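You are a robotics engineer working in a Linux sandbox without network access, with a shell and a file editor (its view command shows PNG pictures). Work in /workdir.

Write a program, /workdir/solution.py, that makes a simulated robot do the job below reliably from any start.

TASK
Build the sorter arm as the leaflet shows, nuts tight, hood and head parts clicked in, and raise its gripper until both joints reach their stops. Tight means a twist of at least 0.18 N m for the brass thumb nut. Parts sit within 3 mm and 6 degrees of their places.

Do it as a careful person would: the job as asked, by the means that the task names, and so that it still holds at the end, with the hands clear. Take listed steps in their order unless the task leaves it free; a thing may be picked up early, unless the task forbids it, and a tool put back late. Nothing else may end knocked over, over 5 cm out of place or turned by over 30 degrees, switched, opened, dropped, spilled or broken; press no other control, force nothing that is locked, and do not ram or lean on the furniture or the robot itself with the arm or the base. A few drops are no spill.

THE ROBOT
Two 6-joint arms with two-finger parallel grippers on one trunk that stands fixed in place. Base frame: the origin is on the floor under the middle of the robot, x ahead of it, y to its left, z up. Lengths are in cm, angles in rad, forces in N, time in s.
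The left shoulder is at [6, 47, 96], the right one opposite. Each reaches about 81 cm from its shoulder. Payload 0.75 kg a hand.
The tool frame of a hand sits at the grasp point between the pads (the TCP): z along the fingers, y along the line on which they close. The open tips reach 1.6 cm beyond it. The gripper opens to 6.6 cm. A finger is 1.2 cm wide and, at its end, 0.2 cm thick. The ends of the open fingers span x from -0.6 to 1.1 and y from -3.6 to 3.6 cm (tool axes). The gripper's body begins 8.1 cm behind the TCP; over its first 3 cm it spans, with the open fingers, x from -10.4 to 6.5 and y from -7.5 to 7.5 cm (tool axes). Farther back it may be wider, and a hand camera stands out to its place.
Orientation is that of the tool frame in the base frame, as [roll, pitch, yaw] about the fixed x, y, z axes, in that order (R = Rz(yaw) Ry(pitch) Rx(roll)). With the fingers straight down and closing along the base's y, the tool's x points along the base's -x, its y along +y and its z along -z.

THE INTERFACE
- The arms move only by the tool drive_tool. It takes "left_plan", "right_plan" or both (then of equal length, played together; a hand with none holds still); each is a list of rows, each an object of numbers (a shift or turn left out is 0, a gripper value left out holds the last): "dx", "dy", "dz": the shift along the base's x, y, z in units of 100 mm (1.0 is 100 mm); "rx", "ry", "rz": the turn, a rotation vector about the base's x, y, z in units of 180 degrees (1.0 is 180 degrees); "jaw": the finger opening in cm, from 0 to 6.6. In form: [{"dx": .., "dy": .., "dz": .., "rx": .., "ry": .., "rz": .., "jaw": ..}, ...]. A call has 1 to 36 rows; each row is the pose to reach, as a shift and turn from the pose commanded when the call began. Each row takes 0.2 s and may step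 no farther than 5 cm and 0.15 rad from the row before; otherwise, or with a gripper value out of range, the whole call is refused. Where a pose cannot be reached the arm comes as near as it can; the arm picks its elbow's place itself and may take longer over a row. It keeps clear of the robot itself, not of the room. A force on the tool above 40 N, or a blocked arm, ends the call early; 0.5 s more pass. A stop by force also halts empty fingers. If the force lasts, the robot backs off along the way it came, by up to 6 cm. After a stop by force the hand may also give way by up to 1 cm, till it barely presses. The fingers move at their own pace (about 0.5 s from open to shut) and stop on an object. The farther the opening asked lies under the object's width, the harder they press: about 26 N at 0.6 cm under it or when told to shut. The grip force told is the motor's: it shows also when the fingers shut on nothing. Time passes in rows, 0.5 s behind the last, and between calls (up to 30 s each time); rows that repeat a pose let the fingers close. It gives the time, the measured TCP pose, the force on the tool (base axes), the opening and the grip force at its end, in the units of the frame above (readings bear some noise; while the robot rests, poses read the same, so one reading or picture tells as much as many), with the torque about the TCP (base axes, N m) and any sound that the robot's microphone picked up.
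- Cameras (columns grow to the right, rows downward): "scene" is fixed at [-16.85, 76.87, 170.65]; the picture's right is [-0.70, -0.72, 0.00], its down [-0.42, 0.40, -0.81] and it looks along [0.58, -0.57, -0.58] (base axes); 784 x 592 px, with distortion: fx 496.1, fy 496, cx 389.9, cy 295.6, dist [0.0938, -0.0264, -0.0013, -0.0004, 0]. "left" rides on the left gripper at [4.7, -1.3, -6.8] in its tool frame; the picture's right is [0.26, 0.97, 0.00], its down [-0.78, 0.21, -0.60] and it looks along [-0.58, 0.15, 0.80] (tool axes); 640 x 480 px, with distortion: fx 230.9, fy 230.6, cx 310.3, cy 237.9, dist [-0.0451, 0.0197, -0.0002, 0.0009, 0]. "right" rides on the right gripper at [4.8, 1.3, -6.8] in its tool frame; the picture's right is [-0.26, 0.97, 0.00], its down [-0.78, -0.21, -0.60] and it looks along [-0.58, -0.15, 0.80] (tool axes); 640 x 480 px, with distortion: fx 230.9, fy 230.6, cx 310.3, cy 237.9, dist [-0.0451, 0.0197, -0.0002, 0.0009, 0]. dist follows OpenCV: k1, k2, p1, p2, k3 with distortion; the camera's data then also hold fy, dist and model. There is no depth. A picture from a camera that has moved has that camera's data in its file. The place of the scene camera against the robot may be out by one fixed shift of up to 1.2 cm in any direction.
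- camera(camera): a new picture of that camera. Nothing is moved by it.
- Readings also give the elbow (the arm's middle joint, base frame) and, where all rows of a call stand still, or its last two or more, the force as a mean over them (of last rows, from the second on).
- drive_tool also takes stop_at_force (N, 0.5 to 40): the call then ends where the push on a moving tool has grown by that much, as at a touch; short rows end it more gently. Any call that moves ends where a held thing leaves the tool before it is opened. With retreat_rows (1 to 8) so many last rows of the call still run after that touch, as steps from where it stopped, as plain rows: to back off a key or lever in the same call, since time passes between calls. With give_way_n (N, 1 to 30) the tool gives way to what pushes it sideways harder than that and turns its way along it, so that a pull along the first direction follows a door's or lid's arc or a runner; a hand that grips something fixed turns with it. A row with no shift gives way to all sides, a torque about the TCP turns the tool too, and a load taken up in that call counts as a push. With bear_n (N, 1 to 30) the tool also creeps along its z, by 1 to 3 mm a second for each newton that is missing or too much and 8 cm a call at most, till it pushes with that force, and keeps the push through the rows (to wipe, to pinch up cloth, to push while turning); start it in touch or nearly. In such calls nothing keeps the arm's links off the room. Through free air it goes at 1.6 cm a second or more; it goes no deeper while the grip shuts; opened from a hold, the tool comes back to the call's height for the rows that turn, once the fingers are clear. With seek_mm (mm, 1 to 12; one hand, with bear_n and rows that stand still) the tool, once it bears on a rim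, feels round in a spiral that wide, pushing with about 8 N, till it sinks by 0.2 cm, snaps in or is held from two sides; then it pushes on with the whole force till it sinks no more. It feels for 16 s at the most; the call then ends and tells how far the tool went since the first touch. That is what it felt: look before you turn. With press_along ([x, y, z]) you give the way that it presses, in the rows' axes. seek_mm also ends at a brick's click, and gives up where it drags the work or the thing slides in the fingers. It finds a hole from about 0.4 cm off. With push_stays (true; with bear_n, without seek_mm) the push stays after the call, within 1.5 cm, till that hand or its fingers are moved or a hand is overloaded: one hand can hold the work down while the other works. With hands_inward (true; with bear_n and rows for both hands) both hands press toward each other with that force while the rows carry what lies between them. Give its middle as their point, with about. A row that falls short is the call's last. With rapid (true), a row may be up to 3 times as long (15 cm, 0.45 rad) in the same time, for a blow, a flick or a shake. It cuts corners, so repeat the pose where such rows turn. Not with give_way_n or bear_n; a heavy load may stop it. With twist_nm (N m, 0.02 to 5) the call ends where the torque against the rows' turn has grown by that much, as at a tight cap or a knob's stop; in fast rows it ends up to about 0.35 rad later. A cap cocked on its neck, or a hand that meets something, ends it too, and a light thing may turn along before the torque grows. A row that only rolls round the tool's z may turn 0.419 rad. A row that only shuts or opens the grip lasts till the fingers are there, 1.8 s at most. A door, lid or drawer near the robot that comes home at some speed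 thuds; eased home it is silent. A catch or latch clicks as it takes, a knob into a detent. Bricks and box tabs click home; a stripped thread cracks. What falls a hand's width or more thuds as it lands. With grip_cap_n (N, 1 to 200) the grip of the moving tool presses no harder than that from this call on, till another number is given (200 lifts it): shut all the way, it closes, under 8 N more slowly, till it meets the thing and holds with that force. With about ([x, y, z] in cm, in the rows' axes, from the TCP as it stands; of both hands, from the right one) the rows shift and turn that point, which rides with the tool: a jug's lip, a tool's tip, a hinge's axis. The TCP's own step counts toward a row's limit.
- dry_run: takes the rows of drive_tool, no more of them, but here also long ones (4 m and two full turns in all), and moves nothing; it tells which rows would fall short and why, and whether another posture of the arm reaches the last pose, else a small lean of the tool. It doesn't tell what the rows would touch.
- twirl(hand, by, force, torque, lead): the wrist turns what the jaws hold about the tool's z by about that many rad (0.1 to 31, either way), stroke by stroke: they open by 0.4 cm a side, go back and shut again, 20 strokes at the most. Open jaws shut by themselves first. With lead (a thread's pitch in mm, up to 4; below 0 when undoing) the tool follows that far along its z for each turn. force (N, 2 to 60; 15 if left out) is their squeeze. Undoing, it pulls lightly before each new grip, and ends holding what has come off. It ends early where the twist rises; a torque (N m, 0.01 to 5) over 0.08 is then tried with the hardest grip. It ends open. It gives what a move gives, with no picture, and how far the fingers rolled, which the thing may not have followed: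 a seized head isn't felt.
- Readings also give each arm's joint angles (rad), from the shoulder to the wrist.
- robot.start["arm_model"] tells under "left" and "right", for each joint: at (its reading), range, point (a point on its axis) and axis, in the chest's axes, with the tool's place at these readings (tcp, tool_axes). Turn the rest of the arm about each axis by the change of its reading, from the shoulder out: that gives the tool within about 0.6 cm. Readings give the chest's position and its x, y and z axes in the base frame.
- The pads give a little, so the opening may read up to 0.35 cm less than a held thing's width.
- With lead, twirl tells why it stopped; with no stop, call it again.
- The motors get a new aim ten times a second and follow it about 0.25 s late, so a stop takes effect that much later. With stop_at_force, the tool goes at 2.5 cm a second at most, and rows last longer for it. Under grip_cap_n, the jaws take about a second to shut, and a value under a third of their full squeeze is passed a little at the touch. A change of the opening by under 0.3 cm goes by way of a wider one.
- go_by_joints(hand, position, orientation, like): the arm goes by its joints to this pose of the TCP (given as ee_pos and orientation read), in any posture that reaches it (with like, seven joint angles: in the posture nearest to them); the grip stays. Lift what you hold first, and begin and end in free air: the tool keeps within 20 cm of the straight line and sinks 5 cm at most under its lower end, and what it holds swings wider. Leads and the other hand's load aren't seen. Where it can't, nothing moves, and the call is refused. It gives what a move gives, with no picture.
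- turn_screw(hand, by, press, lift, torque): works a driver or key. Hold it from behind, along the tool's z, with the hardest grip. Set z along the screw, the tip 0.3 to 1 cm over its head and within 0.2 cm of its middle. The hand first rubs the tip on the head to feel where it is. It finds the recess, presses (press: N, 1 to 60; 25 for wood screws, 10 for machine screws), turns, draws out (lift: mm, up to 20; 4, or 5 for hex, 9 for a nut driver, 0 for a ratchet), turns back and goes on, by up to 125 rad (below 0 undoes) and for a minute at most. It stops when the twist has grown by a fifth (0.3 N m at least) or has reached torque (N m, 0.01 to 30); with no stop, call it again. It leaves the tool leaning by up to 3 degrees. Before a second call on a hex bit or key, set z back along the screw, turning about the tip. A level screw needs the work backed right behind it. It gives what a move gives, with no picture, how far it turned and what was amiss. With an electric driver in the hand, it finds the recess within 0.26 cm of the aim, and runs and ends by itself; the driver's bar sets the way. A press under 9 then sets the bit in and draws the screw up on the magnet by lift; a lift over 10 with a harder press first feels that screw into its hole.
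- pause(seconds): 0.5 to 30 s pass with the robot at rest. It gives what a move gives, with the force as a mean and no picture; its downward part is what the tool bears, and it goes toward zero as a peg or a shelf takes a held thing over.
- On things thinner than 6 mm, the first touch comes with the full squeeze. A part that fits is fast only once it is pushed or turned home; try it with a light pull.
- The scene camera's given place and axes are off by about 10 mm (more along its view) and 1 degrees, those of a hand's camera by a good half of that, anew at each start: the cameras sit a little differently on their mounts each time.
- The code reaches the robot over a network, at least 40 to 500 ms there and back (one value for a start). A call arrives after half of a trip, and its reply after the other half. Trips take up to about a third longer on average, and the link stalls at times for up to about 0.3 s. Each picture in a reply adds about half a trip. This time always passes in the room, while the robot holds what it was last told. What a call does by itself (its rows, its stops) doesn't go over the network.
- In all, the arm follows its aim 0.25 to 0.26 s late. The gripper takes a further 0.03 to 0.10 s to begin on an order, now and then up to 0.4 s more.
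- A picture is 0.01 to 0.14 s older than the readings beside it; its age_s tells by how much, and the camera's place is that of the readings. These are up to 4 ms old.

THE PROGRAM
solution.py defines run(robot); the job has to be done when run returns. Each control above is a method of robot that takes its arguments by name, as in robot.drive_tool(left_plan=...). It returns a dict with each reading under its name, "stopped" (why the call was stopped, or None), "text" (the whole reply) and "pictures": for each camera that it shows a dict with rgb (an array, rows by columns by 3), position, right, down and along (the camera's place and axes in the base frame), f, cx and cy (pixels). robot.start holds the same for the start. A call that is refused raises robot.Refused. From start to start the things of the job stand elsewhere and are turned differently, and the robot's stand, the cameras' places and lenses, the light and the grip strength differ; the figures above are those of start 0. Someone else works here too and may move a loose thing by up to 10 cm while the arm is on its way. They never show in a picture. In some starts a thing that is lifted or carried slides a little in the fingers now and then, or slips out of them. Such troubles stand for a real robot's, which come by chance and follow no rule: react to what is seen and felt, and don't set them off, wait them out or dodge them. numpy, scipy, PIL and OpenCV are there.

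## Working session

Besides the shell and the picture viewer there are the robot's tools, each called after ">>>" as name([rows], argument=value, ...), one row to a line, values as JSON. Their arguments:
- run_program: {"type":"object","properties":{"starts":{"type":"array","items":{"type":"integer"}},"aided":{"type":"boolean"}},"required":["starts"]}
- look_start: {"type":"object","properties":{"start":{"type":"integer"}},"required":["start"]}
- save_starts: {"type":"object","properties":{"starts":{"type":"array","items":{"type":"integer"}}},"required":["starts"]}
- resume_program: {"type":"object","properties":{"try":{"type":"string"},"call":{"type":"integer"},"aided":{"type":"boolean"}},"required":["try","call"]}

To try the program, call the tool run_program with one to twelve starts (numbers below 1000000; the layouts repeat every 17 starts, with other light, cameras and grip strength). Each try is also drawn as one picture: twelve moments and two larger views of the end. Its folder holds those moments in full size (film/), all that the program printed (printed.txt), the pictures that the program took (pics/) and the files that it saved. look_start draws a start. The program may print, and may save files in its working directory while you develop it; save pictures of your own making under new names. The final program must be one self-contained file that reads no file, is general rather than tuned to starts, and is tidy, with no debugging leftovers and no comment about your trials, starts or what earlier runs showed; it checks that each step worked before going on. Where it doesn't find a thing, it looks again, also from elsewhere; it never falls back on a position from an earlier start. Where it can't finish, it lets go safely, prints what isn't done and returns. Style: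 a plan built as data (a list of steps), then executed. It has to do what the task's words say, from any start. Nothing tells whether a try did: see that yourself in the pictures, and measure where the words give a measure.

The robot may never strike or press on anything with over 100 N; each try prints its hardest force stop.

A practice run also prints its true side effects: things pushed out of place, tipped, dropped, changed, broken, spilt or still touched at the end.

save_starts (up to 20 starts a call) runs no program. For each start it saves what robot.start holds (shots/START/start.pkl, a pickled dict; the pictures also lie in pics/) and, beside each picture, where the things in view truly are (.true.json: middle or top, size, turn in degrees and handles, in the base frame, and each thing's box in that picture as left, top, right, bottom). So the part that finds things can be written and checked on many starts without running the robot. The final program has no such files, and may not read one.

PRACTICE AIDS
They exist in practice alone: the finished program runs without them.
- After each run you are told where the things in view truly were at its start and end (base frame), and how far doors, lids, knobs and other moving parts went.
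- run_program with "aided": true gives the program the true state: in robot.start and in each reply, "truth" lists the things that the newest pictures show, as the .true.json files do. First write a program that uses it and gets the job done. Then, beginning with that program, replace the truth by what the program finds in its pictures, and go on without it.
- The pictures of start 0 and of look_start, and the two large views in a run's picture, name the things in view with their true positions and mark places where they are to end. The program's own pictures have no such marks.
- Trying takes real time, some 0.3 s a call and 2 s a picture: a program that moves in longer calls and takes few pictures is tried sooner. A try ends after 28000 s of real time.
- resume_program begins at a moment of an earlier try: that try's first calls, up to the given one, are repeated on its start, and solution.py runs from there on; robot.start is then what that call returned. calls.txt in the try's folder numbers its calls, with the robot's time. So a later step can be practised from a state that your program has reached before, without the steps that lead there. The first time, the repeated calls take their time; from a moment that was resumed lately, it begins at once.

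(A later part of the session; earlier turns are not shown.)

```bash
cd /workdir && cat src/f_world.py
```

```text
# ---------------------------------------------------------------- what is on the desk

PINCH = pose((0, 0, 1.0))


@dataclass(eq=False)
class Thing:
    solid: Solid
    frame: np.ndarray
    kind: Kind = None
    seat: Seat = None
    sureness: float = 0.0
    surprises: int = 0
    astray: bool = False


def clearance(solid, frame, things, within=2.5):
    return min([within] + [gap_between(solid, inv(thing.frame) @ frame, thing.solid, within) for thing in things])


def tipped_over(kind, frame, turn):
    """The part's pose after that turn about its core."""
    return pose(apply(frame, kind.core), rot(turn) @ frame[:3, :3]) @ pose(-kind.core)


def turns_of(kind, frame):
    """The poses in which the part is the same as in this one."""
    return [frame @ pose(axes=rot_z(2 * math.pi * k / kind.folds)) for k in range(kind.folds)]


def lie_of(kind, frame):
    """The part's nearest posture, and the turn that would lay it level in that posture."""
    turns = turns_of(kind, frame)
    posture, up = max(((posture, turn[:3, :3] @ posture.up) for posture in kind.postures for turn in turns), key=lambda each: each[1][2])
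    return posture, np.cross(up, UP) / np.sinc(math.acos(min(up[2], 1.0)) / math.pi)


class View:
    """A hand camera's picture, with the arm's readings at that moment."""

    def __init__(self, arm, data, tint):
        self.arm, self.angles, self.gap = arm, arm.angles, round(arm.gap, 2)
        self.picture = Picture(data, tint)

    @property
    def eye(self):
        return self.arm.tool_at(self.angles) @ self.arm.mount

    def blockers(self, things=()):
        into = inv(self.eye)
        return [(fingers(self.gap), inv(self.arm.mount))] + [(thing.solid, into @ thing.frame) for thing in things]

    def onto(self, pixels, height):
        """Where the pixels' rays meet a level plane."""
        eye = self.eye
        rays = self.picture.rays(pixels) @ eye[:3, :3].T
        return eye[:3, 3] + rays * ((height - eye[2, 3]) / np.minimum(rays[:, 2:], -1e-3))


def fit_mount(view):
    """The camera's place on the hand, from the outline of the fingers."""
    mount = view.arm.mount
    fits = [Fit(view.picture, fingers(view.gap), inv(shifted(mount, (x, 0, z))), inv(mount), [0.6] * 3 + [0.005] * 3,
                search=36, reaches=(12, 10, 8, 5, 3)) for x in (-0.4, 0.4) for z in (-0.7, 0, 0.7)]
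    return max(fits, key=lambda fit: fit.score)


def base_guesses(view, count=8):
    """Places on the desk at which the base's orange pieces would best cover the picture's orange."""
    orange = cv2.GaussianBlur(view.picture.looks(ORANGE), (0, 0), 5)
    orange = np.minimum(orange, 0.3) - 0.5 * np.minimum(cv2.GaussianBlur(orange, (0, 0), 18), 0.3)
    marks = np.array([middle for middle, material in zip(BASE.middles, BASE.materials) if material == ORANGE])
    marks = np.r_[marks, rectangle((PAD_X - 2, PAD_X + 2), (FRONT_Y - 1, FRONT_Y + 1), 1.9)]
    places = np.array([(x, y, DESK + FEET) for x in np.arange(25, 66, 1.2) for y in np.arange(-25, 32, 1.2)])
    into, found = inv(view.eye), []
    for yaw in np.arange(0, 360, 6) * DEG:
        points = apply(into, (places[:, None] + marks @ rot_z(yaw).T).reshape(-1, 3))
        pixels = view.picture.pixels(ideal_of(points)).reshape(len(places), -1, 2)
        scores = (sample(orange, pixels) * view.picture.shows(points).reshape(len(places), -1)).sum(1)
        found += [(scores[k], pose(places[k], rot_z(yaw))) for k in np.argsort(-scores)[:12]]
    guesses = []
    for _, frame in sorted(found, key=lambda item: -item[0]):
        if all(norm(difference(frame, other) * (1, 1, 1, 0, 0, 12)) > 2.4 for other in guesses):
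            guesses.append(frame)
            if len(guesses) == count:
                break
    return guesses


def blobs(view, colour, blockers, threshold, on_known):
    """Middle (px) and area (px) of each patch of that colour beside the known things, or also on them where they lack it."""
    look = cv2.GaussianBlur(view.picture.looks(colour), (0, 0), 1.0)
    mask = cv2.morphologyEx((look > threshold).astype(np.uint8), cv2.MORPH_OPEN, np.ones((3, 3), np.uint8))
    rows, columns = np.nonzero(mask[::2, ::2])
    if len(rows):
        known = np.zeros(mask[::2, ::2].shape, np.uint8)
        material = cast_all(blockers, view.picture.rays(2 * np.c_[columns, rows]))[1]
        known[rows, columns] = np.isin(material, (colour, FINGER, PLAIN, KNURL, HOLE)) if on_known else material != NOTHING
        mask[cv2.dilate(cv2.resize(known, mask.shape[::-1], interpolation=cv2.INTER_NEAREST), np.ones((7, 7), np.uint8)) > 0] = 0
    mask = cv2.morphologyEx(mask, cv2.MORPH_CLOSE, np.ones((5, 5), np.uint8))
    _, _, stats, middles = cv2.connectedComponentsWithStats(mask)
    return [(middle, stat[4]) for middle, stat in zip(middles[1:], stats[1:]) if stat[4] >= 20]


def fit_loose(view, kind, frame, blockers, spread, search=0, reaches=(4, 3, 2), start=np.zeros(6)):
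    """Fits a part that lies about; spread is along and about the desk's axes. Gives the fit and the part's pose."""
    eye = view.eye
    hinge = inv(eye) @ pose(apply(frame, kind.core))
    distance = norm(hinge[:3, 3])
    fit = Fit(view.picture, kind.solid, inv(eye) @ frame, hinge, spread, blockers, search, reaches, min(3.0, max(1.5, 45 / distance)), start)
    return fit, eye @ fit.frame


def turn_fits(view, kind, posture, place, blockers, keep=3):
    """The best fits of a part that has that posture and its core near that place, turned in any way."""
    eye, trials = view.eye, []
    distance = norm(place - eye[:3, 3])
    search = int(min(24, 300 / distance))
    for lying in kind.lying(posture, 15):
        frame = pose(place, lying[:3, :3]) @ pose(-kind.core)
        outline = Outline(view.picture, kind.solid, inv(eye) @ frame, blockers, 110 / distance)
        if np.count_nonzero(outline.telling) > 8:
            trials.append((outline.best_shift(view.picture, inv(eye) @ frame, search)[1], frame))
    trials.sort(key=lambda trial: -trial[0])
    return [fit_loose(view, kind, frame, blockers, [2, 2, 0.4, 0.04, 0.04, 0.3], search, (4, 3, 3, 2)) for _, frame in trials[:keep]]


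def colour_lead(view, solid, frames, blockers):
    """How much better (-1 to 1) the first of two poses explains the colours where the two would look different."""
    frames = [inv(view.eye) @ frame for frame in frames]
    corners = view.picture.pixels(ideal_of(np.concatenate([apply(frame, solid.corners) for frame in frames])))
    low, high = np.clip([corners.min(0), corners.max(0)], 0, view.picture.size - 1)
    pixels = np.stack(np.meshgrid(*np.linspace(low, high, 60).T), -1).reshape(-1, 2)
    rays = view.picture.rays(pixels)
    materials = [np.where(which == 0, material, NOTHING) for _, material, which in (cast_all([(solid, frame), *blockers], rays) for frame in frames)]
    differ = materials[0] != materials[1]
    matches = np.full((2, len(pixels)), 0.5)
    for colour in LOOKS.keys() & set(solid.materials):
        look = np.minimum(sample(view.picture.looks(colour), pixels[None])[0], 1)
        matches = np.where(np.equal(materials, colour), look, matches)
    return float((matches[0] - matches[1])[differ].sum() / (np.count_nonzero(differ) + 40))


class Bench:
    """The robot's arms and all that is known about the things in front of them."""

    def __init__(self, robot):
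        self.robot = robot
        self.arms = [Arm(robot, 'left'), Arm(robot, 'right')]
        self.calibration = Calibration(self.arms)
        self.tints = {'left': [], 'right': []}
        self.base = Thing(BASE, self.calibration.base())
        self.parts, self.mistakes, self.setbacks, self.snags = [], [], [], []
        self.landmarks, self.shares = BASE, np.zeros(2)

    @property
    def desk(self):
        return self.calibration.base()[2, 3] - FEET

    @property
    def clicks(self):
        return sum(arm.clicks for arm in self.arms)

    def loose(self, kind):
        return [part for part in self.parts if part.kind is kind and not part.seat]

    def part_in(self, seat):
        return next((part for part in self.parts if part.seat is seat), None)

    def grudge(self, arm, line):
        """The cost of doing something again with an arm and a direction that met with trouble in this step."""
        return 0.7 * sum(failed is arm and line @ other > 0.9 for failed, other in self.setbacks)

    def missing(self):
        return [kind for kind in KINDS.values() if sum(part.kind is kind for part in self.parts) < kind.number]

    def look(self, arm, wide=False):
        """Takes a picture. Wide ones, which mostly show the desk, tell the camera's colour cast."""
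        data, tints = self.robot.camera(camera=arm.side)['pictures'][arm.side], self.tints[arm.side]
        view = View(arm, data, None if wide or not tints else np.median(tints, axis=0))
        if wide:
            tints.append(view.picture.tint)
        if arm.held:
            arm.held.frame = arm.tool @ arm.in_hand
        mark('look')  # dev
        return view

    def move_base(self, frame):
        for part in self.parts:
            if part.seat:
                part.frame = frame @ inv(self.base.frame) @ part.frame
        self.base.frame = frame

    def renew_landmarks(self):
        """The parts that are in place help to find the base."""
        seated = [part for part in self.parts if part.seat and part.kind.colour != GLASS]
        self.landmarks = Solid(self.base.solid.pieces + [
            piece for part in seated for piece in moved(inv(self.base.frame) @ part.frame, part.solid.pieces)])

    def move_joints(self, shares):
        """Takes the kit's arm, with the parts in its head, to be raised by these shares of its joints' ranges."""
        base = self.base.frame
        for part in filter(None, map(self.part_in, HEAD_POCKETS)):
            part.frame = base @ lifted(shares)[1] @ inv(base @ lifted(self.shares)[1]) @ part.frame
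        self.shares, self.base.solid = shares, base_solid(shares)
        self.renew_landmarks()

    def sight_head(self, view):
        """Finds how far the kit's arm is raised; gives the head's distance from its end position (infinite if it isn't seen)."""
        base = inv(view.eye) @ self.base.frame
        head = Solid(forearm_pieces() + [piece for seat in HEAD_POCKETS if self.part_in(seat)
                                         for piece in moved(seat.frame, KINDS[seat.kind].solid.pieces)])

        def fit_at(shares):
            guess = base @ lifted(np.array(shares))[1]
            return Fit(view.picture, head, guess, guess @ pose(HEAD_MIDDLE), [1.5, 0.5, 1.5, 0.01, 0.05, 0.025], view.blockers(), 27, (8, 6, 4, 3, 2))

        fit = fit_at(self.shares)
        if fit.score < 0.5:
            fit = max([fit, *map(fit_at, itertools.product(np.linspace(0, 1, 7), np.linspace(0, 1, 4)))], key=lambda each: each.evidence)
        keep('head', view, fit)  # dev
        if fit.score < 0.35 or fit.found < 15:
            return math.inf
        seen = inv(base) @ fit.frame @ pose(HEAD_MIDDLE)

        def misfit(shares):
            return difference(seen, lifted(np.array(shares))[1] @ pose(HEAD_MIDDLE))[[0, 2, 4]] * (1, 1, 8)

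        self.move_joints(np.array(min(itertools.product(np.linspace(0, 1, 41), repeat=2), key=lambda shares: norm(misfit(shares)))))
        note(' head', fit.score, fit.found, self.shares * JOINT_RANGES / DEG, misfit((1, 1)), joints_now())  # dev
        return norm(misfit((1, 1)) * (0.3, 1, 0.5))

    def accept_base(self, view, fit):
        sighted = self.calibration.update(view.arm, view.angles, fit)
        self.move_base(view.eye @ sighted)

    def search_base(self, view):
        """Looks for the base anywhere in the picture."""
        fits = []
        for frame in base_guesses(view):
            guess = inv(view.eye) @ frame
            fits.append(Fit(view.picture, BASE, guess, guess, [2, 2, 2, 0.08, 0.08, 0.1], view.blockers(),
                            search=10, reaches=(10, 8, 6, 5, 4, 3, 2)))
        fit = max(fits, key=lambda each: each.found)
        if fit.score < 0.4 or fit.found < 50:
            return None
        self.calibration.restart_base(view.eye @ fit.frame)
        self.accept_base(view, fit)
        return fit

    def fit_base(self, view):
        """Fits the base near its known place; it looks wider only if much of it should show and doesn't."""
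        guess, hinge = inv(view.eye) @ self.calibration.base(), inv(view.arm.mount)
        blockers = view.blockers([part for part in self.parts if part.kind.colour == GLASS or not part.seat])
        spread = np.array([1, 1, 1, 0.05, 0.05, 0.05])
        fit = Fit(view.picture, self.landmarks, guess, hinge, 0.25 * spread, blockers)
        for search, reaches in ((21, (10, 8, 6, 4, 3, 2)), (39, (12, 10, 8, 6, 4, 3, 2))):
            if fit.score < 0.6 and fit.count > 80:
                wider = Fit(view.picture, self.landmarks, guess, hinge, 0.8 * spread, blockers, search, reaches)
                fit = wider if wider.score > min(0.45, fit.score + 0.25) and wider.found > 1.15 * fit.found else fit
        keep('base', view, fit)  # dev
        return fit if max(fit.score, fit.merit - 0.08) > 0.33 and fit.found > 12 else None

    def sight_base(self, view):
        """Refines the calibration by a picture taken in free air."""
        fit = self.fit_base(view)
        if fit:
            surprise = norm(difference(view.eye @ fit.frame, self.calibration.base()) * (1, 1, 0, 0, 0, 15))
            if self.parts and surprise > 0.6:
                self.calibration.loosen_base(0.3 * surprise)
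            self.accept_base(view, fit)
        return fit

    def near(self, view, place, radius, things):
        """The things that may hide something at that place."""
        eye = view.eye[:3, 3]
        line = np.linspace(eye, place, 12)
        return [thing for thing in things if thing.solid.distance(apply(inv(thing.frame), line), radius + 2).min() < radius + 2]

    def resting_place(self, view, pixel, height):
        """The first place on a pixel's ray that is no more than that high above the base with its parts, or above a tray."""
        into = inv(self.base.frame)
        places = [view.onto(pixel, floor + height)[0] for floor in np.arange(self.desk + 0.4, self.desk + 13, 0.4)[::-1]]
        return next((place for place in places[:-1] if self.landmarks.cast(apply(into, place), -UP[None])[0][0] < height + 0.2), places[-1])

    def spots(self, views, colour, known, threshold, astray):
        """Patches of a colour within the working area, grouped by place: lists of (area, view, pixel)."""
        groups, reach = [], 28 if astray else 21
        for view in views:
            for pixel, area in blobs(view, colour, view.blockers(known), threshold, astray):
                place = self.resting_place(view, pixel, 1.4)
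                ahead, aside = np.abs(place - self.base.frame[:3, 3])[:2]
                size = area * (norm(place - view.eye[:3, 3]) / view.picture.focal) ** 2
                if ahead < reach and aside < reach + 49 and 0.8 < size < 70:
                    group = next((group for middle, group in groups if norm(middle - place) < 2.0), None)
                    if group is None:
                        groups.append((place, group := []))
                    group.append((area, view, pixel))
        return [(place, sorted(group, key=lambda spot: -spot[0])) for place, group in groups]

    def weigh(self, views, kind, frame, known):
        """How well a part at that pose agrees with all the views, and the pose refined by them."""
        merits, weights, steps = [0.3], [25.0], [np.zeros(6)]
        for view in views:
            core = apply(frame, kind.core)
            if view.picture.shows(apply(inv(view.eye), core[None]))[0] and norm(core - view.eye[:3, 3]) < 48:
                blockers = view.blockers(self.near(view, core, kind.radius, known))
                fit, found = fit_loose(view, kind, frame, blockers, [0.3, 0.3, 0.3, 0.04, 0.04, 0.05], 4, (3, 2))
                merits.append(fit.merit)
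                weights.append(fit.count)
                steps.append(difference(found, frame))
        step = np.average(steps, axis=0, weights=np.array(weights) * np.array(merits) ** 3)
        return np.average(merits, weights=weights), nudged(frame, step)

    def readings(self, views, kind, posture, spots, known):
        """The poses that a part in that posture may have behind these spots, each with its merit in all the views."""
        fits = []
        for _, view, pixel in spots:
            place = self.resting_place(view, pixel, kind.height_of(kind.core, posture))
            fits += turn_fits(view, kind, posture, place, view.blockers(self.near(view, place, kind.radius, known)))
        frames = [frame for fit, frame in sorted(fits, key=lambda each: -each[0].merit)[:4] if fit.merit > 0.35]
        tried = []
        for frame in frames + [frame @ HALF_TURN for frame in frames[:kind.folds == 1]]:
            if all(norm(difference(frame, other) * (1, 1, 1, 3, 3, 3)) > 0.7 for other in tried):
                tried.append(frame)
                yield self.weigh(views, kind, frame, known)

    def candidates(self, views, kinds, known, threshold, astray):
        """Each way to read a patch in the views as one of these kinds of part: (merit, part), the best first."""
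        found = []
        for colour in {kind.colour for kind in kinds}:
            for (_, group), kind in itertools.product(self.spots(views, colour, known, threshold, astray), kinds):
                for posture in kind.postures[:None if astray else 1] if kind.colour == colour else ():
                    for merit, frame in self.readings(views, kind, posture, group[:2], known):
                        doubts = sum(other is kind and lie is posture and norm(at - frame[:3, 3]) < 1.5 for other, lie, at in self.mistakes)
                        found.append((merit - 0.1 * doubts - 0.03 * (posture is not UPRIGHT), Thing(kind.solid, frame, kind, astray=astray)))
        return sorted(found, key=lambda each: -each[0])

    def take_stock(self, views, astray=False, least=0.4):
        """Adds the parts that the views show and that aren't known yet; no two of them share a place.
        Parts that have gone astray may lie farther off, on the base, or toppled over."""
        for threshold in (0.5, 0.35, 0.65):
            for merit, part in self.candidates(views, self.missing(), [self.base] + self.parts, threshold, astray):
                beside = [other if other.seat else Thing(other.solid, raised(other.frame, part.frame[2, 3] - other.frame[2, 3])) for other in self.parts]
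                if merit > least and part.kind in self.missing() and clearance(part.solid, part.frame, beside) > -0.2 - 0.3 * astray and (
                        clearance(part.solid, part.frame, [self.base]) > -0.5):
                    self.parts.append(part)
                    note(' found', part.kind.name, merit, lie_of(part.kind, part.frame)[0], apply(part.frame, part.kind.core)) if astray else 0  # dev

    def fit_part(self, view, part, frame, slack):
        """Fits a part within about slack (cm) of that pose. It stands level unless the picture says otherwise."""
        kind = part.kind
        others = [thing for thing in [self.base] + self.parts if thing is not part]
        blockers = view.blockers(self.near(view, apply(frame, kind.core), kind.radius, others))
        turn = 0.03 + 0.08 * slack
        starts = [np.array([0, 0, z * min(slack, 0.5), 0, 0, yaw * turn]) for z, yaw in ((0, 0), (1, 0), (-1, 0), (0, 1), (0, -1))]

        def best(guess, tipping):
            spread = [slack, slack, 0.15 + 0.3 * slack, tipping, tipping, turn]
            fits = [fit_loose(view, kind, guess, blockers, spread, 0, (4, 3, 2))]
            fits += [fit_loose(view, kind, guess, blockers, spread, int(10 + 24 * slack), (8, 6, 4, 3, 2), start) for start in starts]
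            return max(fits, key=lambda each: each[0].evidence)

        levelling = lie_of(kind, frame)[1]
        fit, found = best(tipped_over(kind, frame, levelling), 0.012)
        guesses = [found, frame]
        if slack > 1 and fit.merit < 0.75:
            guesses += [tipped_over(kind, found, 20 * DEG * rot_z(heading)[0]) for heading in np.arange(0, 360, 60) * DEG]
        tipped, tipped_frame = max((best(guess, turn) for guess in guesses), key=lambda each: each[0].evidence)
        lead = (tipped.evidence - fit.evidence) / max(fit.count, 1)
        if norm(lie_of(kind, tipped_frame)[1]) > 2.5 * DEG and lead > (0.1 if norm(levelling) < 8 * DEG else -0.04):
            return tipped, tipped_frame
        return fit, found

    def sight_part(self, view, part, slack):
        fit, frame = self.fit_part(view, part, part.frame, slack)
        keep('part', view, fit)  # dev
        if fit.merit < 0.25:
            return None
        part.frame = frame
        return fit

    def check_turn(self, view, part, fit):
        """Weighs whether a part that was just sighted lies the other way round, and if so turns it in the mind."""
        if part.kind.folds == 1 or part.astray and part.kind.twin is not None:
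            other, frame = self.fit_part(view, part, part.frame @ part.kind.twin, 0.3)
            part.sureness += fit.evidence - other.evidence + 30 * colour_lead(view, part.solid, (part.frame, frame), view.blockers())
            note(' turn', fit.merit, other.merit, fit.evidence, other.evidence)  # dev
            if part.sureness < 0:
                part.frame, part.sureness = frame, -part.sureness
                raise Trouble('it lies the other way round')

    def sight_held(self, view):
        """Fits the part in the fingers. It stays close to how it was gripped unless the picture shows that it slid."""
        arm, into = view.arm, inv(view.arm.mount)
        blockers = view.blockers(self.near(view, arm.held.frame[:3, 3], arm.held.kind.radius, [self.base]))

        def fit_within(search, shift, turn):
            spread = shift, 0.05, shift, min(turn, 0.03), turn, max(0.03, 0.5 * turn)
            return Fit(view.picture, arm.held.solid, into @ arm.gripped, into @ PINCH, spread, blockers, search, (8, 6, 4, 3, 2))

        fit = firm = fit_within(0, 0.15, 0.008)
        for search, shift, turn in ((0, 0.3, 0.1), (12, 0.3, 0.1), (30, 0.6, 0.25)):
            if fit.merit < (0.6 if search else 0.85):
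                wider = fit_within(search, shift, turn)
                fit = wider if wider.evidence > fit.evidence + 0.1 * fit.count + 3 else fit
        keep('held', view, fit)  # dev
        fit.level = int(fit is not firm)  # dev
        if fit.merit > 0.3:
            arm.in_hand = arm.mount @ fit.frame
            arm.held.frame = arm.tool @ arm.in_hand
            if fit is not firm:
                arm.gripped = arm.in_hand
        return fit
```

```bash
cd /workdir && cat src/g_plan.py
```

```text
# ---------------------------------------------------------------- choosing grasps and ways

BACKDROP = Solid([slab(PLAIN, [(18, 0), (40, 0), (40, 28), (35, 28)], 1, (-24, 24))])
TRUNK = Solid([peg(PLAIN, 0, 0, (60, 200), 10, 8), box(PLAIN, (-30, 18), 60, (78, 85))])
HOVER, PICK_HOVER, FREE, RELAY_COST = 1.5, 4.0, 2.0, 3.0
STROKE, NUT_OPEN, NUT_HOLD = 2.2, 3.5, np.array([0, 0, 1.2])
HOOK_SPOT, HOOK_CLEAR, HOOK_BEARING, BACKED_OFF = np.array([15.9, ARM_Y, HEAD_TOP - 0.4]), 0.9, 0.15, pose((0, 0, -8))
RESTS = [seat.place[:2] for seat in (BOARD_PINS, BATTERY_BAY, CRADLES[1], *STRAP_POSTS)] + [
    (x, y) for x in (2, 5, 8, 16) for y in (5.2, 6.6)]


@dataclass(frozen=True, eq=False)
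class Grasp:
    """The tool's pose in the part's frame."""
    tool: np.ndarray
    width: float
    play: float
    lean: int
    cost: float

    @property
    def wide(self):
        return min(self.width + 1.3, WIDE_OPEN)

    @property
    def loose(self):
        return min(self.width + 0.6, WIDE_OPEN)


@functools.lru_cache(maxsize=None)
def grasps_of(kind):
    """Each grip with the hand leaning about its closing line. A lean with the camera on top gives the better view."""
    grasps = []
    for grip in kind.grips:
        leans = [lean for lean in (0, 3, 6, 10, 15, 20, 25, 30, 35, 40, 45) if lean <= grip.lean]
        for yaw, flip, spot, lean in itertools.product(grip.yaws, (-90, 90), grip.spots, leans + [-a for a in leans[1:]]):
            axes = rot_z((yaw + flip) * DEG) @ DOWN @ rot_y(lean * DEG)
            tip = spot + 0.3 * axes[:, 2] * (1, 1, 0) + UP * abs(axes[2, 0]) * (0.6 if lean > 0 else 1.0)
            cost = grip.cost + 0.1 * grip.spots.index(spot) + abs(lean) / (60 if lean > 0 else 30) + (lean / 45) ** 2
            grasps.append(Grasp(pose(tip - TIP * axes[:, 2], axes), grip.width, grip.play, lean, cost))
    return sorted(grasps, key=lambda grasp: grasp.cost)


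@functools.lru_cache(maxsize=None)
def turning_grasps(kind, posture, onward):
    """Grasps from between the side that is up and the one that is to come up, with the fingertips off the ground in both."""
    grasps, offsets = [], (-30, -15, 0, 15, 30) if onward is posture else (-10, -5, 0, 5, 10)
    for (width, spot, play), flip, offset in itertools.product(posture.pinches, (0, 180), offsets):
        lean = round((posture.tilt + onward.tilt) / 2) + offset
        axes = rot_z(posture.heading * DEG) @ rot_y(lean * DEG) @ DOWN @ rot_z(flip * DEG)
        tool = pose(spot, axes) @ pose((-0.25, 0, 0.5 - TIP))
        for each in (posture, onward):
            tool = shifted(tool, max(0, 0.15 - kind.height_of(apply(tool, padded_fingers(width).corners), each).min()) * each.up)
        grasps.append(Grasp(tool, width, play, lean, abs(offset) / 45 + play))
    return grasps


class Room:
    """The obstacles, apart from one part that is being handled. The margins kept from them may be eased."""

    def __init__(self, bench, but=None, ease=0.0):
        self.desk, self.snags, self.ease = bench.desk, bench.snags, ease
        self.things = [bench.base, Thing(BACKDROP, pose(bench.base.frame[:3, 3])), Thing(TRUNK, pose()),
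                       *(part for part in bench.parts if part is not but)]

    def finger_room(self, tool, gap):
        return clearance(padded_fingers(gap), tool, self.things)

    def body_room(self, arm, angles):
        tool, joints = arm.tool_at(angles), arm.chain.links(angles)[1]
        forearm = np.linspace(joints[2], joints[3], 16)
        return min(clearance(HAND_BODY, tool, self.things), apply(tool, HAND_BODY.corners)[:, 2].min() - self.desk - 2,
                   *(thing.solid.distance(apply(inv(thing.frame), forearm), 7).min() - 4 for thing in self.things))

    def cost(self, arm, tool, gap, rise, finger_margin):
        """How awkward it is to come down on that pose from rise above it (infinite: it can't be done)."""
        tools = [raised(tool, height) for height in (0, rise / 2, rise)]
        postures = [arm.angles_for(each) for each in tools]
        if any(angles is None for angles in postures):
            return math.inf
        body = finger = math.inf
        for each, angles in zip(tools, postures):
            body = min(body, self.body_room(arm, angles) + self.ease)
            finger = min(finger, self.finger_room(each, gap) + self.ease) if body > 0.4 else 0
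            if body < 0.4 or finger < finger_margin:
                return math.inf
        for share in (0.12, 0.25, 0.37, 0.75):
            if finger_margin <= finger < 0.8:
                finger = min(finger, self.finger_room(raised(tool, share * rise), gap) + self.ease)
        if finger < finger_margin:
            return math.inf
        limits = np.minimum(postures[0] - JOINT_LOW, JOINT_HIGH - postures[0])[2:].min()
        stretch = max(map(arm.chain.stretch, tools))
        return float(2 * ramp(body, 1.6, 0.4) + ramp(finger, finger_margin + 0.3, finger_margin)
                     + ramp(stretch, 57.5, 60.2) + 1.5 * ramp(stretch, 59.6, 60.2) + 2 * ramp(limits, 0.25, 0))

    def spare(self, arm, angles):
        """The clearance of the hand and of what it holds."""
        tool = arm.tool_at(angles)
        spare = min(self.body_room(arm, angles) + 0.5, self.finger_room(tool, round(arm.gap, 1)), apply(tool, (0, 0, TIP))[2] - self.desk - 1)
        if arm.held:
            frame = tool @ arm.in_hand
            lowest = apply(frame, arm.held.solid.corners)[:, 2].min()
            spare = min(spare, clearance(arm.held.solid, frame, self.things), lowest - self.desk - 1)
        return spare

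    def way_out(self, arm, start):
        """Joint angles along the straight line on which the hand gets clear soonest."""
        tool, first, ways = arm.tool_at(start), self.spare(arm, start), []
        for slope, heading in [(0, 0), *itertools.product((0.3, 0.9), np.arange(0, 360, 45) * DEG)]:
            path, spares = [start], [first]
            while len(path) < 8 and spares[-1] < FREE:
                angles = arm.angles_for(shifted(tool, 1.2 * len(path) * unit(rot_z(heading) @ (slope, 0, 1))))
                if angles is None:
                    break
                path.append(angles)
                spares.append(min(self.spare(arm, angles), FREE))
            ways.append((sum(FREE - spare for spare in spares) + (9 - len(path)) * (FREE - spares[-1])
                         + 10 * (first - min(spares)) + slope, path))
            if not slope and spares[-1] >= FREE and len(path) < 4:
                break
        return min(ways, key=lambda way: way[0])[1]

    def way_is_free(self, arm, path, margin):
        ends = [(arm.tool_at(end)[:3, 3], self.spare(arm, end)) for end in (path[0], path[-1])]
        for first, second in zip(path, path[1:]):
            step = difference(arm.tool_at(second), arm.tool_at(first))
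            count = int((norm(step[:3]) + 15 * np.abs(second - first).max()) / 2.5) + 1
            for angles in np.linspace(first, second, count + 1)[1:]:
                place = arm.tool_at(angles)[:3, 3]
                if self.spare(arm, angles) < min(margin, *(spare - 0.2 + 0.1 * norm(place - end) for end, spare in ends)):
                    return False
        return True

    def detour(self, arm, start, goal):
        """Grows a tree of free moves from either end till the two can be joined."""
        chance, trees = np.random.default_rng(0), ([[start]], [[goal]])
        for count in range(600):
            own, other = trees[count % 2], trees[1 - count % 2]
            branch = own[chance.integers(len(own) // 2, len(own))]
            via = arm.angles_for(nudged(arm.tool_at(branch[-1]), chance.normal((0, 0, 3, 0, 0, 0), (3, 3, 3, 0.12, 0.12, 0.2))))
            if via is not None and self.spare(arm, via) > 1.2 and self.way_is_free(arm, [branch[-1], via], 1.0):
                own.append(branch + [via])
                if self.way_is_free(arm, [via, other[-1][-1]], 1.0):
                    return trees[0][-1] + trees[1][-1][::-1]
        raise Trouble(f'no free way for the {arm.side} arm')

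    def way(self, arm, goal):
        """Joint angles that lead to the goal: out into free air, across (higher up if need be) and in."""
        leave, enter = self.way_out(arm, arm.aim), self.way_out(arm, goal)
        ends = leave[-1], enter[-1]
        for margin in (FREE, 1.2, 0.6):
            for height, back in ((0, 0), (8, 0), (14, 0), (8, 8), (19, 0), (14, 8), (24, 0), (24, 8), (30, 4), (30, 12)):
                vias = [arm.aloft(raised(tool, max(0.0, self.desk + height - tool[2, 3])), back) for tool in map(arm.tool_at, ends)]
                if all(via is not None for via in vias) and self.way_is_free(arm, [ends[0], *vias, ends[1]], margin):
                    return [*leave, *vias, *enter[::-1]]
        return [*leave, *self.detour(arm, *ends), *enter[::-1]]


def canted(kind, grasp, angle):
    """The part tipped across the closing line, as little raised as keeps its lowest edge on the seat."""
    frame = pose(axes=rot(np.cross(grasp.tool[:3, 1], UP) * angle * DEG))
    return raised(frame, -apply(frame, kind.solid.corners)[:, 2].min()) if angle else frame


@dataclass(frozen=True)
class Landing:
    """A way to set a part down: into its seat, with the pose cant relative to it, or at a rest to be gripped anew."""
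    cost: float
    arm: Arm
    grasp: Grasp
    cant: np.ndarray = None
    rest: np.ndarray = None


def landings(bench, room, seat, arms, grasps):
    """The ways to put a part into its seat, the best first; tipped ones only where the hand has no room otherwise."""
    frame, found = bench.base.frame @ seat.frame, []
    for angles in ((0,), (4, -4), (7, -7), (10, -10)):
        for arm, grasp, angle in itertools.product(arms, grasps, angles):
            cant = canted(KINDS[seat.kind], grasp, angle)
            cost = room.cost(arm, frame @ cant @ grasp.tool, grasp.loose, seat.entry + HOVER, 0.05)
            if cost < math.inf:
                roll = arm.chain.sign * arm.angles_for(frame @ cant @ grasp.tool)[5]
                cost += (0.1 * abs(roll + STROKE) + max(roll, 0) + 0.1 * abs(grasp.lean)) * seat.threaded
                cost += bench.grudge(arm, grasp.tool[:3, 1])
                found.append(Landing(grasp.cost + cost + 0.3 * abs(angle), arm, grasp, cant))
        if any(landing.cost < 3.2 for landing in found):
            break
    return sorted(found, key=lambda landing: landing.cost)


def pick_cost(room, arm, kind, frame, grasp):
    """The cost of picking a part up with that grasp, and the part's pose to go by."""
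    options = []
    for turn in turns_of(kind, frame):
        tool = turn @ grasp.tool
        angles = arm.angles_for(tool) if tool[2, 2] < -0.3 else None
        if angles is not None:
            snags = sum((tool[:3, 1] @ snag[:3, 1]) ** 2 for snag in room.snags if norm(snag[:3, 3] - tool[:3, 3]) < 2.5)
            options.append((0.15 * abs(angles[5]) + 0.5 * ramp(arm.chain.stretch(tool), 50, 60) + 5 * abs(tool[2, 1]) + 2 * snags, turn))
    best = math.inf, None
    for cost, turn in sorted(options, key=lambda option: option[0]):
        if cost < best[0]:
            best = min(best, (cost + room.cost(arm, turn @ grasp.tool, grasp.wide, PICK_HOVER, 0.15), turn), key=lambda option: option[0])
    return best


@dataclass(frozen=True)
class Leg:
    """One pick: the arm, the grasp, the part's pose to go by, and where to set it down if it is to be gripped anew."""
    cost: float
    arm: Arm
    grasp: Grasp
    frame: np.ndarray
    rest: np.ndarray = None


NO_LEG = Leg(math.inf, None, None, None)


def direct_leg(room, kind, frame, options, limit=math.inf):
    best = NO_LEG
    for landing in options:
        if landing.cost < min(best.cost, limit):
            cost, turn = pick_cost(room, landing.arm, kind, frame, landing.grasp)
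            best = min(best, Leg(landing.cost + cost, landing.arm, landing.grasp, turn, landing.rest), key=lambda leg: leg.cost)
    return best


def resting_poses(bench, room, kind, posture):
    """Poses in which a part lies safely on something flat on the base, each with a cost for a narrow footing."""
    bottom = kind.solid.corners[kind.solid.corners[:, 2] < 0.35].max(0)[:2] if posture is UPRIGHT else np.full(2, 2.0)
    for (x, y), lying in itertools.product(RESTS, kind.lying(posture, 30)):
        frame = bench.base.frame @ pose((x, y, 0), lying[:3, :3] @ posture.axes.T)
        things = [(thing.solid, inv(frame) @ thing.frame) for thing in room.things]
        for footing, cost in ((1.3, 0), (0.72, 3)):
            half_x, half_y = np.minimum(0.9 * bottom, (1.3, footing))
            feet = np.r_[rectangle((-half_x, half_x), (-half_y, half_y), 12), [(0, 0, 12)]]
            heights = np.array([12 - cast_all([(solid, shifted(at, -foot)) for solid, at in things], -UP[None])[0][0] for foot in feet])
            if np.isfinite(heights).all() and np.ptp(heights) < 0.05:
                frame = bench.base.frame @ shifted(lying, (x, y, heights.min()))
                if clearance(kind.solid, raised(frame, 0.35), room.things) > 0.3:
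                    yield cost, frame
                break


def desk_poses(room, part, posture):
    """Poses in that posture at the place where the part lies, if that is on the desk or a tray; each with a cost."""
    corners = apply(part.frame, part.solid.corners)
    place = np.r_[(corners.min(0) + corners.max(0))[:2] / 2, corners[:, 2].min()]
    frames = [shifted(lying, place) for lying in part.kind.lying(posture, 30) if place[2] < room.desk + 1.0]
    return [(2.0, frame) for frame in frames if clearance(part.solid, frame, room.things) > 0.3]


def relay_leg(bench, room, part, options):
    """The best pick from which the part can be set down on the base, to go on to its seat from there."""
    picks = []
    for grasp, arm in itertools.product(grasps_of(part.kind), bench.arms):
        cost, turn = pick_cost(room, arm, part.kind, part.frame, grasp) if grasp.lean % 10 == 0 else (math.inf, None)
        if cost < math.inf:
            picks.append(Leg(grasp.cost + cost + bench.grudge(arm, grasp.tool[:3, 1]), arm, grasp, turn))
    picks.sort(key=lambda pick: pick.cost)
    best = NO_LEG
    for risk, rest in sorted(resting_poses(bench, room, part.kind, UPRIGHT), key=lambda each: each[0]) if picks else ():
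        onward = risk + direct_leg(room, part.kind, rest, options, best.cost - risk - picks[0].cost - 0.3).cost
        for pick in picks:
            if onward + pick.cost < best.cost - 0.3:
                cost, turn = pick_cost(room, pick.arm, part.kind, rest, pick.grasp)
                best = min(best, Leg(onward + pick.cost + cost, pick.arm, pick.grasp, pick.frame, turn), key=lambda leg: leg.cost)
    return best


def turning_landings(bench, room, part, posture, onward, options):
    """The ways to set a toppled part down in the posture onward, to go on from there by one of the options."""
    kind = part.kind
    rests = [*resting_poses(bench, room, kind, onward), *desk_poses(room, part, onward)]
    rests = sorted(((risk + direct_leg(room, kind, rest, options).cost, rest) for risk, rest in rests), key=lambda each: each[0])
    found = []
    for arm, grasp in itertools.product(bench.arms, turning_grasps(kind, posture, onward)):
        best, own = Landing(math.inf, arm, grasp), grasp.cost + bench.grudge(arm, grasp.tool[:3, 1]) + RELAY_COST
        for later, rest in rests:
            if own + later < best.cost - 0.5:
                cost, turn = pick_cost(room, arm, kind, rest, grasp)
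                best = min(best, Landing(own + later + cost, arm, grasp, rest=turn), key=lambda landing: landing.cost)
        found.append(best)
    return sorted(found, key=lambda landing: landing.cost)


def righting_landings(bench, room, part, posture, options):
    """The ways to set a toppled part down a quarter turn nearer to upright."""
    onward = part.kind.righted(posture)
    options = options if onward is UPRIGHT else righting_landings(bench, room, part, onward, options)
    return turning_landings(bench, room, part, posture, onward, options)


def plan_leg(bench, part, seat):
    room, kind, posture = Room(bench, part), part.kind, lie_of(part.kind, part.frame)[0]
    options = landings(bench, room, seat, bench.arms, grasps_of(kind))
    if posture is not UPRIGHT:
        options = righting_landings(bench, room, part, posture, options)
    leg = direct_leg(room, kind, part.frame, options)
    if options and leg.cost > options[0].cost + RELAY_COST:
        if posture is UPRIGHT:
            relay = relay_leg(bench, room, part, options)
        else:
            relay = direct_leg(room, kind, part.frame, turning_landings(bench, room, part, posture, posture, options))
        if relay.cost + RELAY_COST / 2 < leg.cost:
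            return replace(relay, cost=relay.cost + RELAY_COST / 2)
    return leg


def best_of(options, trouble):
    """The cheapest of (cost, ...) options, without its cost."""
    cost, *best = min(options, key=lambda option: option[0], default=(math.inf,))
    if cost == math.inf:
        raise Trouble(trouble)
    return best


def plan_press(bench, part):
    """The arm, and the pose in which its shut fingertips touch the middle of the part's top."""
    room = Room(bench, part)
    top = apply(part.frame, (0, 0, 12 - part.solid.cast(12 * UP, -UP[None])[0][0]))
    options = []
    for arm, yaw, lean in itertools.product(bench.arms, range(0, 360, 45), range(-30, 31, 10)):
        tool = pose(top, part.frame[:3, :3] @ rot_z(yaw * DEG) @ DOWN @ rot_y(lean * DEG)) @ pose((-0.6 * np.sign(lean), 0, -TIP))
        options.append((abs(lean) / 30 + room.cost(arm, tool, 0.0, 3.0, 0.1) + bench.grudge(arm, tool[:3, 1]), arm, tool))
    return best_of(options, 'no hand can press on it')


def spin_pose(seat_frame, axes, height=0.0):
    """The hand around a nut that is that high above its seat."""
    return pose(apply(seat_frame, (0, 0, 1.0 + 0.6 * height + 0.6 * norm(axes[:2, 2]))), axes) @ pose(-NUT_HOLD)


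def plan_spin(bench, nut):
    """The arm, its axes at the start of a stroke and half the stroke, to turn a nut by the last joint alone.
    A hand that has to lean makes short strokes, in which its fingertips stay about level."""
    room, frame, options = Room(bench, nut), bench.base.frame @ nut.seat.frame, []
    for arm, lean in itertools.product(bench.arms, range(19)):
        inward = unit((arm.chain.shoulder - frame[:3, 3]) * (1, 1, 0))
        tool = spin_pose(frame, rot(np.cross(UP, inward) * lean * DEG) @ rot_z(math.atan2(-inward[1], -inward[0])) @ DOWN)
        angles, stroke = arm.angles_for(tool), min(STROKE, 9 / max(lean, 1))
        if angles is not None:
            tool = tool @ pose(axes=rot_z(-stroke - arm.chain.sign * angles[5]))
            costs = [room.cost(arm, tool @ pose(axes=rot_z(roll)), NUT_OPEN, 2.4, 0.0) for roll in np.linspace(0, 2 * stroke, 7)]
            options.append((0.3 * lean + max(costs) + 2 * ramp(arm.chain.stretch(tool), 58, 60), arm, tool[:3, :3], stroke))
    return best_of(options, 'no hand can turn it')


def hook(base, axes, shares, sink=HOOK_CLEAR):
    """The open hand with its lower fingertip that far under the head's plate; it has those axes while the head is down."""
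    tip = np.array([0.5, -np.sign(axes[2, 1]) * WIDE_OPEN / 2, TIP])
    return base @ lifted(shares)[1] @ pose(HOOK_SPOT - sink * UP, axes) @ pose(-tip)


def lift_path(shares, count):
    """The shares of the joints on the way to their stops: the upper arm gives way first."""
    between = np.array([1, shares[1]])
    return [*np.linspace(shares, between, count + 1), *np.linspace(between, np.ones(2), count + 1)[1:]]


def plan_lift(bench):
    """The arm, and its axes on the base, to lift the head from the front or from a side."""
    room, base, options = Room(bench), bench.base.frame, []
    for arm, swing, dip, flip in itertools.product(bench.arms, range(-90, 91, 15), (5, 10, 15), (90, -90)):
        axes = rot_z((180 + swing) * DEG) @ rot_y((90 + dip) * DEG) @ rot_z(flip * DEG)
        tools = [hook(base, axes, shares) for shares in lift_path(bench.shares, 2)]
        tools = [tools[0] @ BACKED_OFF, *tools, hook(base, axes, np.ones(2), -3), tools[-1] @ BACKED_OFF]
        postures = [arm.angles_for(tool) for tool in tools]
        if all(angles is not None for angles in postures) and np.abs(np.diff(postures, axis=0)).max() < 0.9:
            body = min(room.body_room(arm, angles) for angles in postures)
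            finger = room.finger_room(tools[1], WIDE_OPEN)
            limits = min(np.minimum(angles - JOINT_LOW, JOINT_HIGH - angles).min() for angles in postures)
            if body > 0.8 and finger > 0.3:
                cost = abs(dip - 10) / 15 + 2 * ramp(body, 2.5, 0.8) + 2 * ramp(finger, 0.7, 0.3) + 2 * ramp(limits, 0.3, 0)
                stretches = [arm.chain.stretch(tool) for tool in tools]
                cost += 1.5 * ramp(max(stretches), 45, 60) + 3 * ramp(min(stretches), 39, 30)
                options.append((cost + bench.grudge(arm, axes[:, 2]), arm, axes))
    return best_of(options, 'no hand reaches the head')
```

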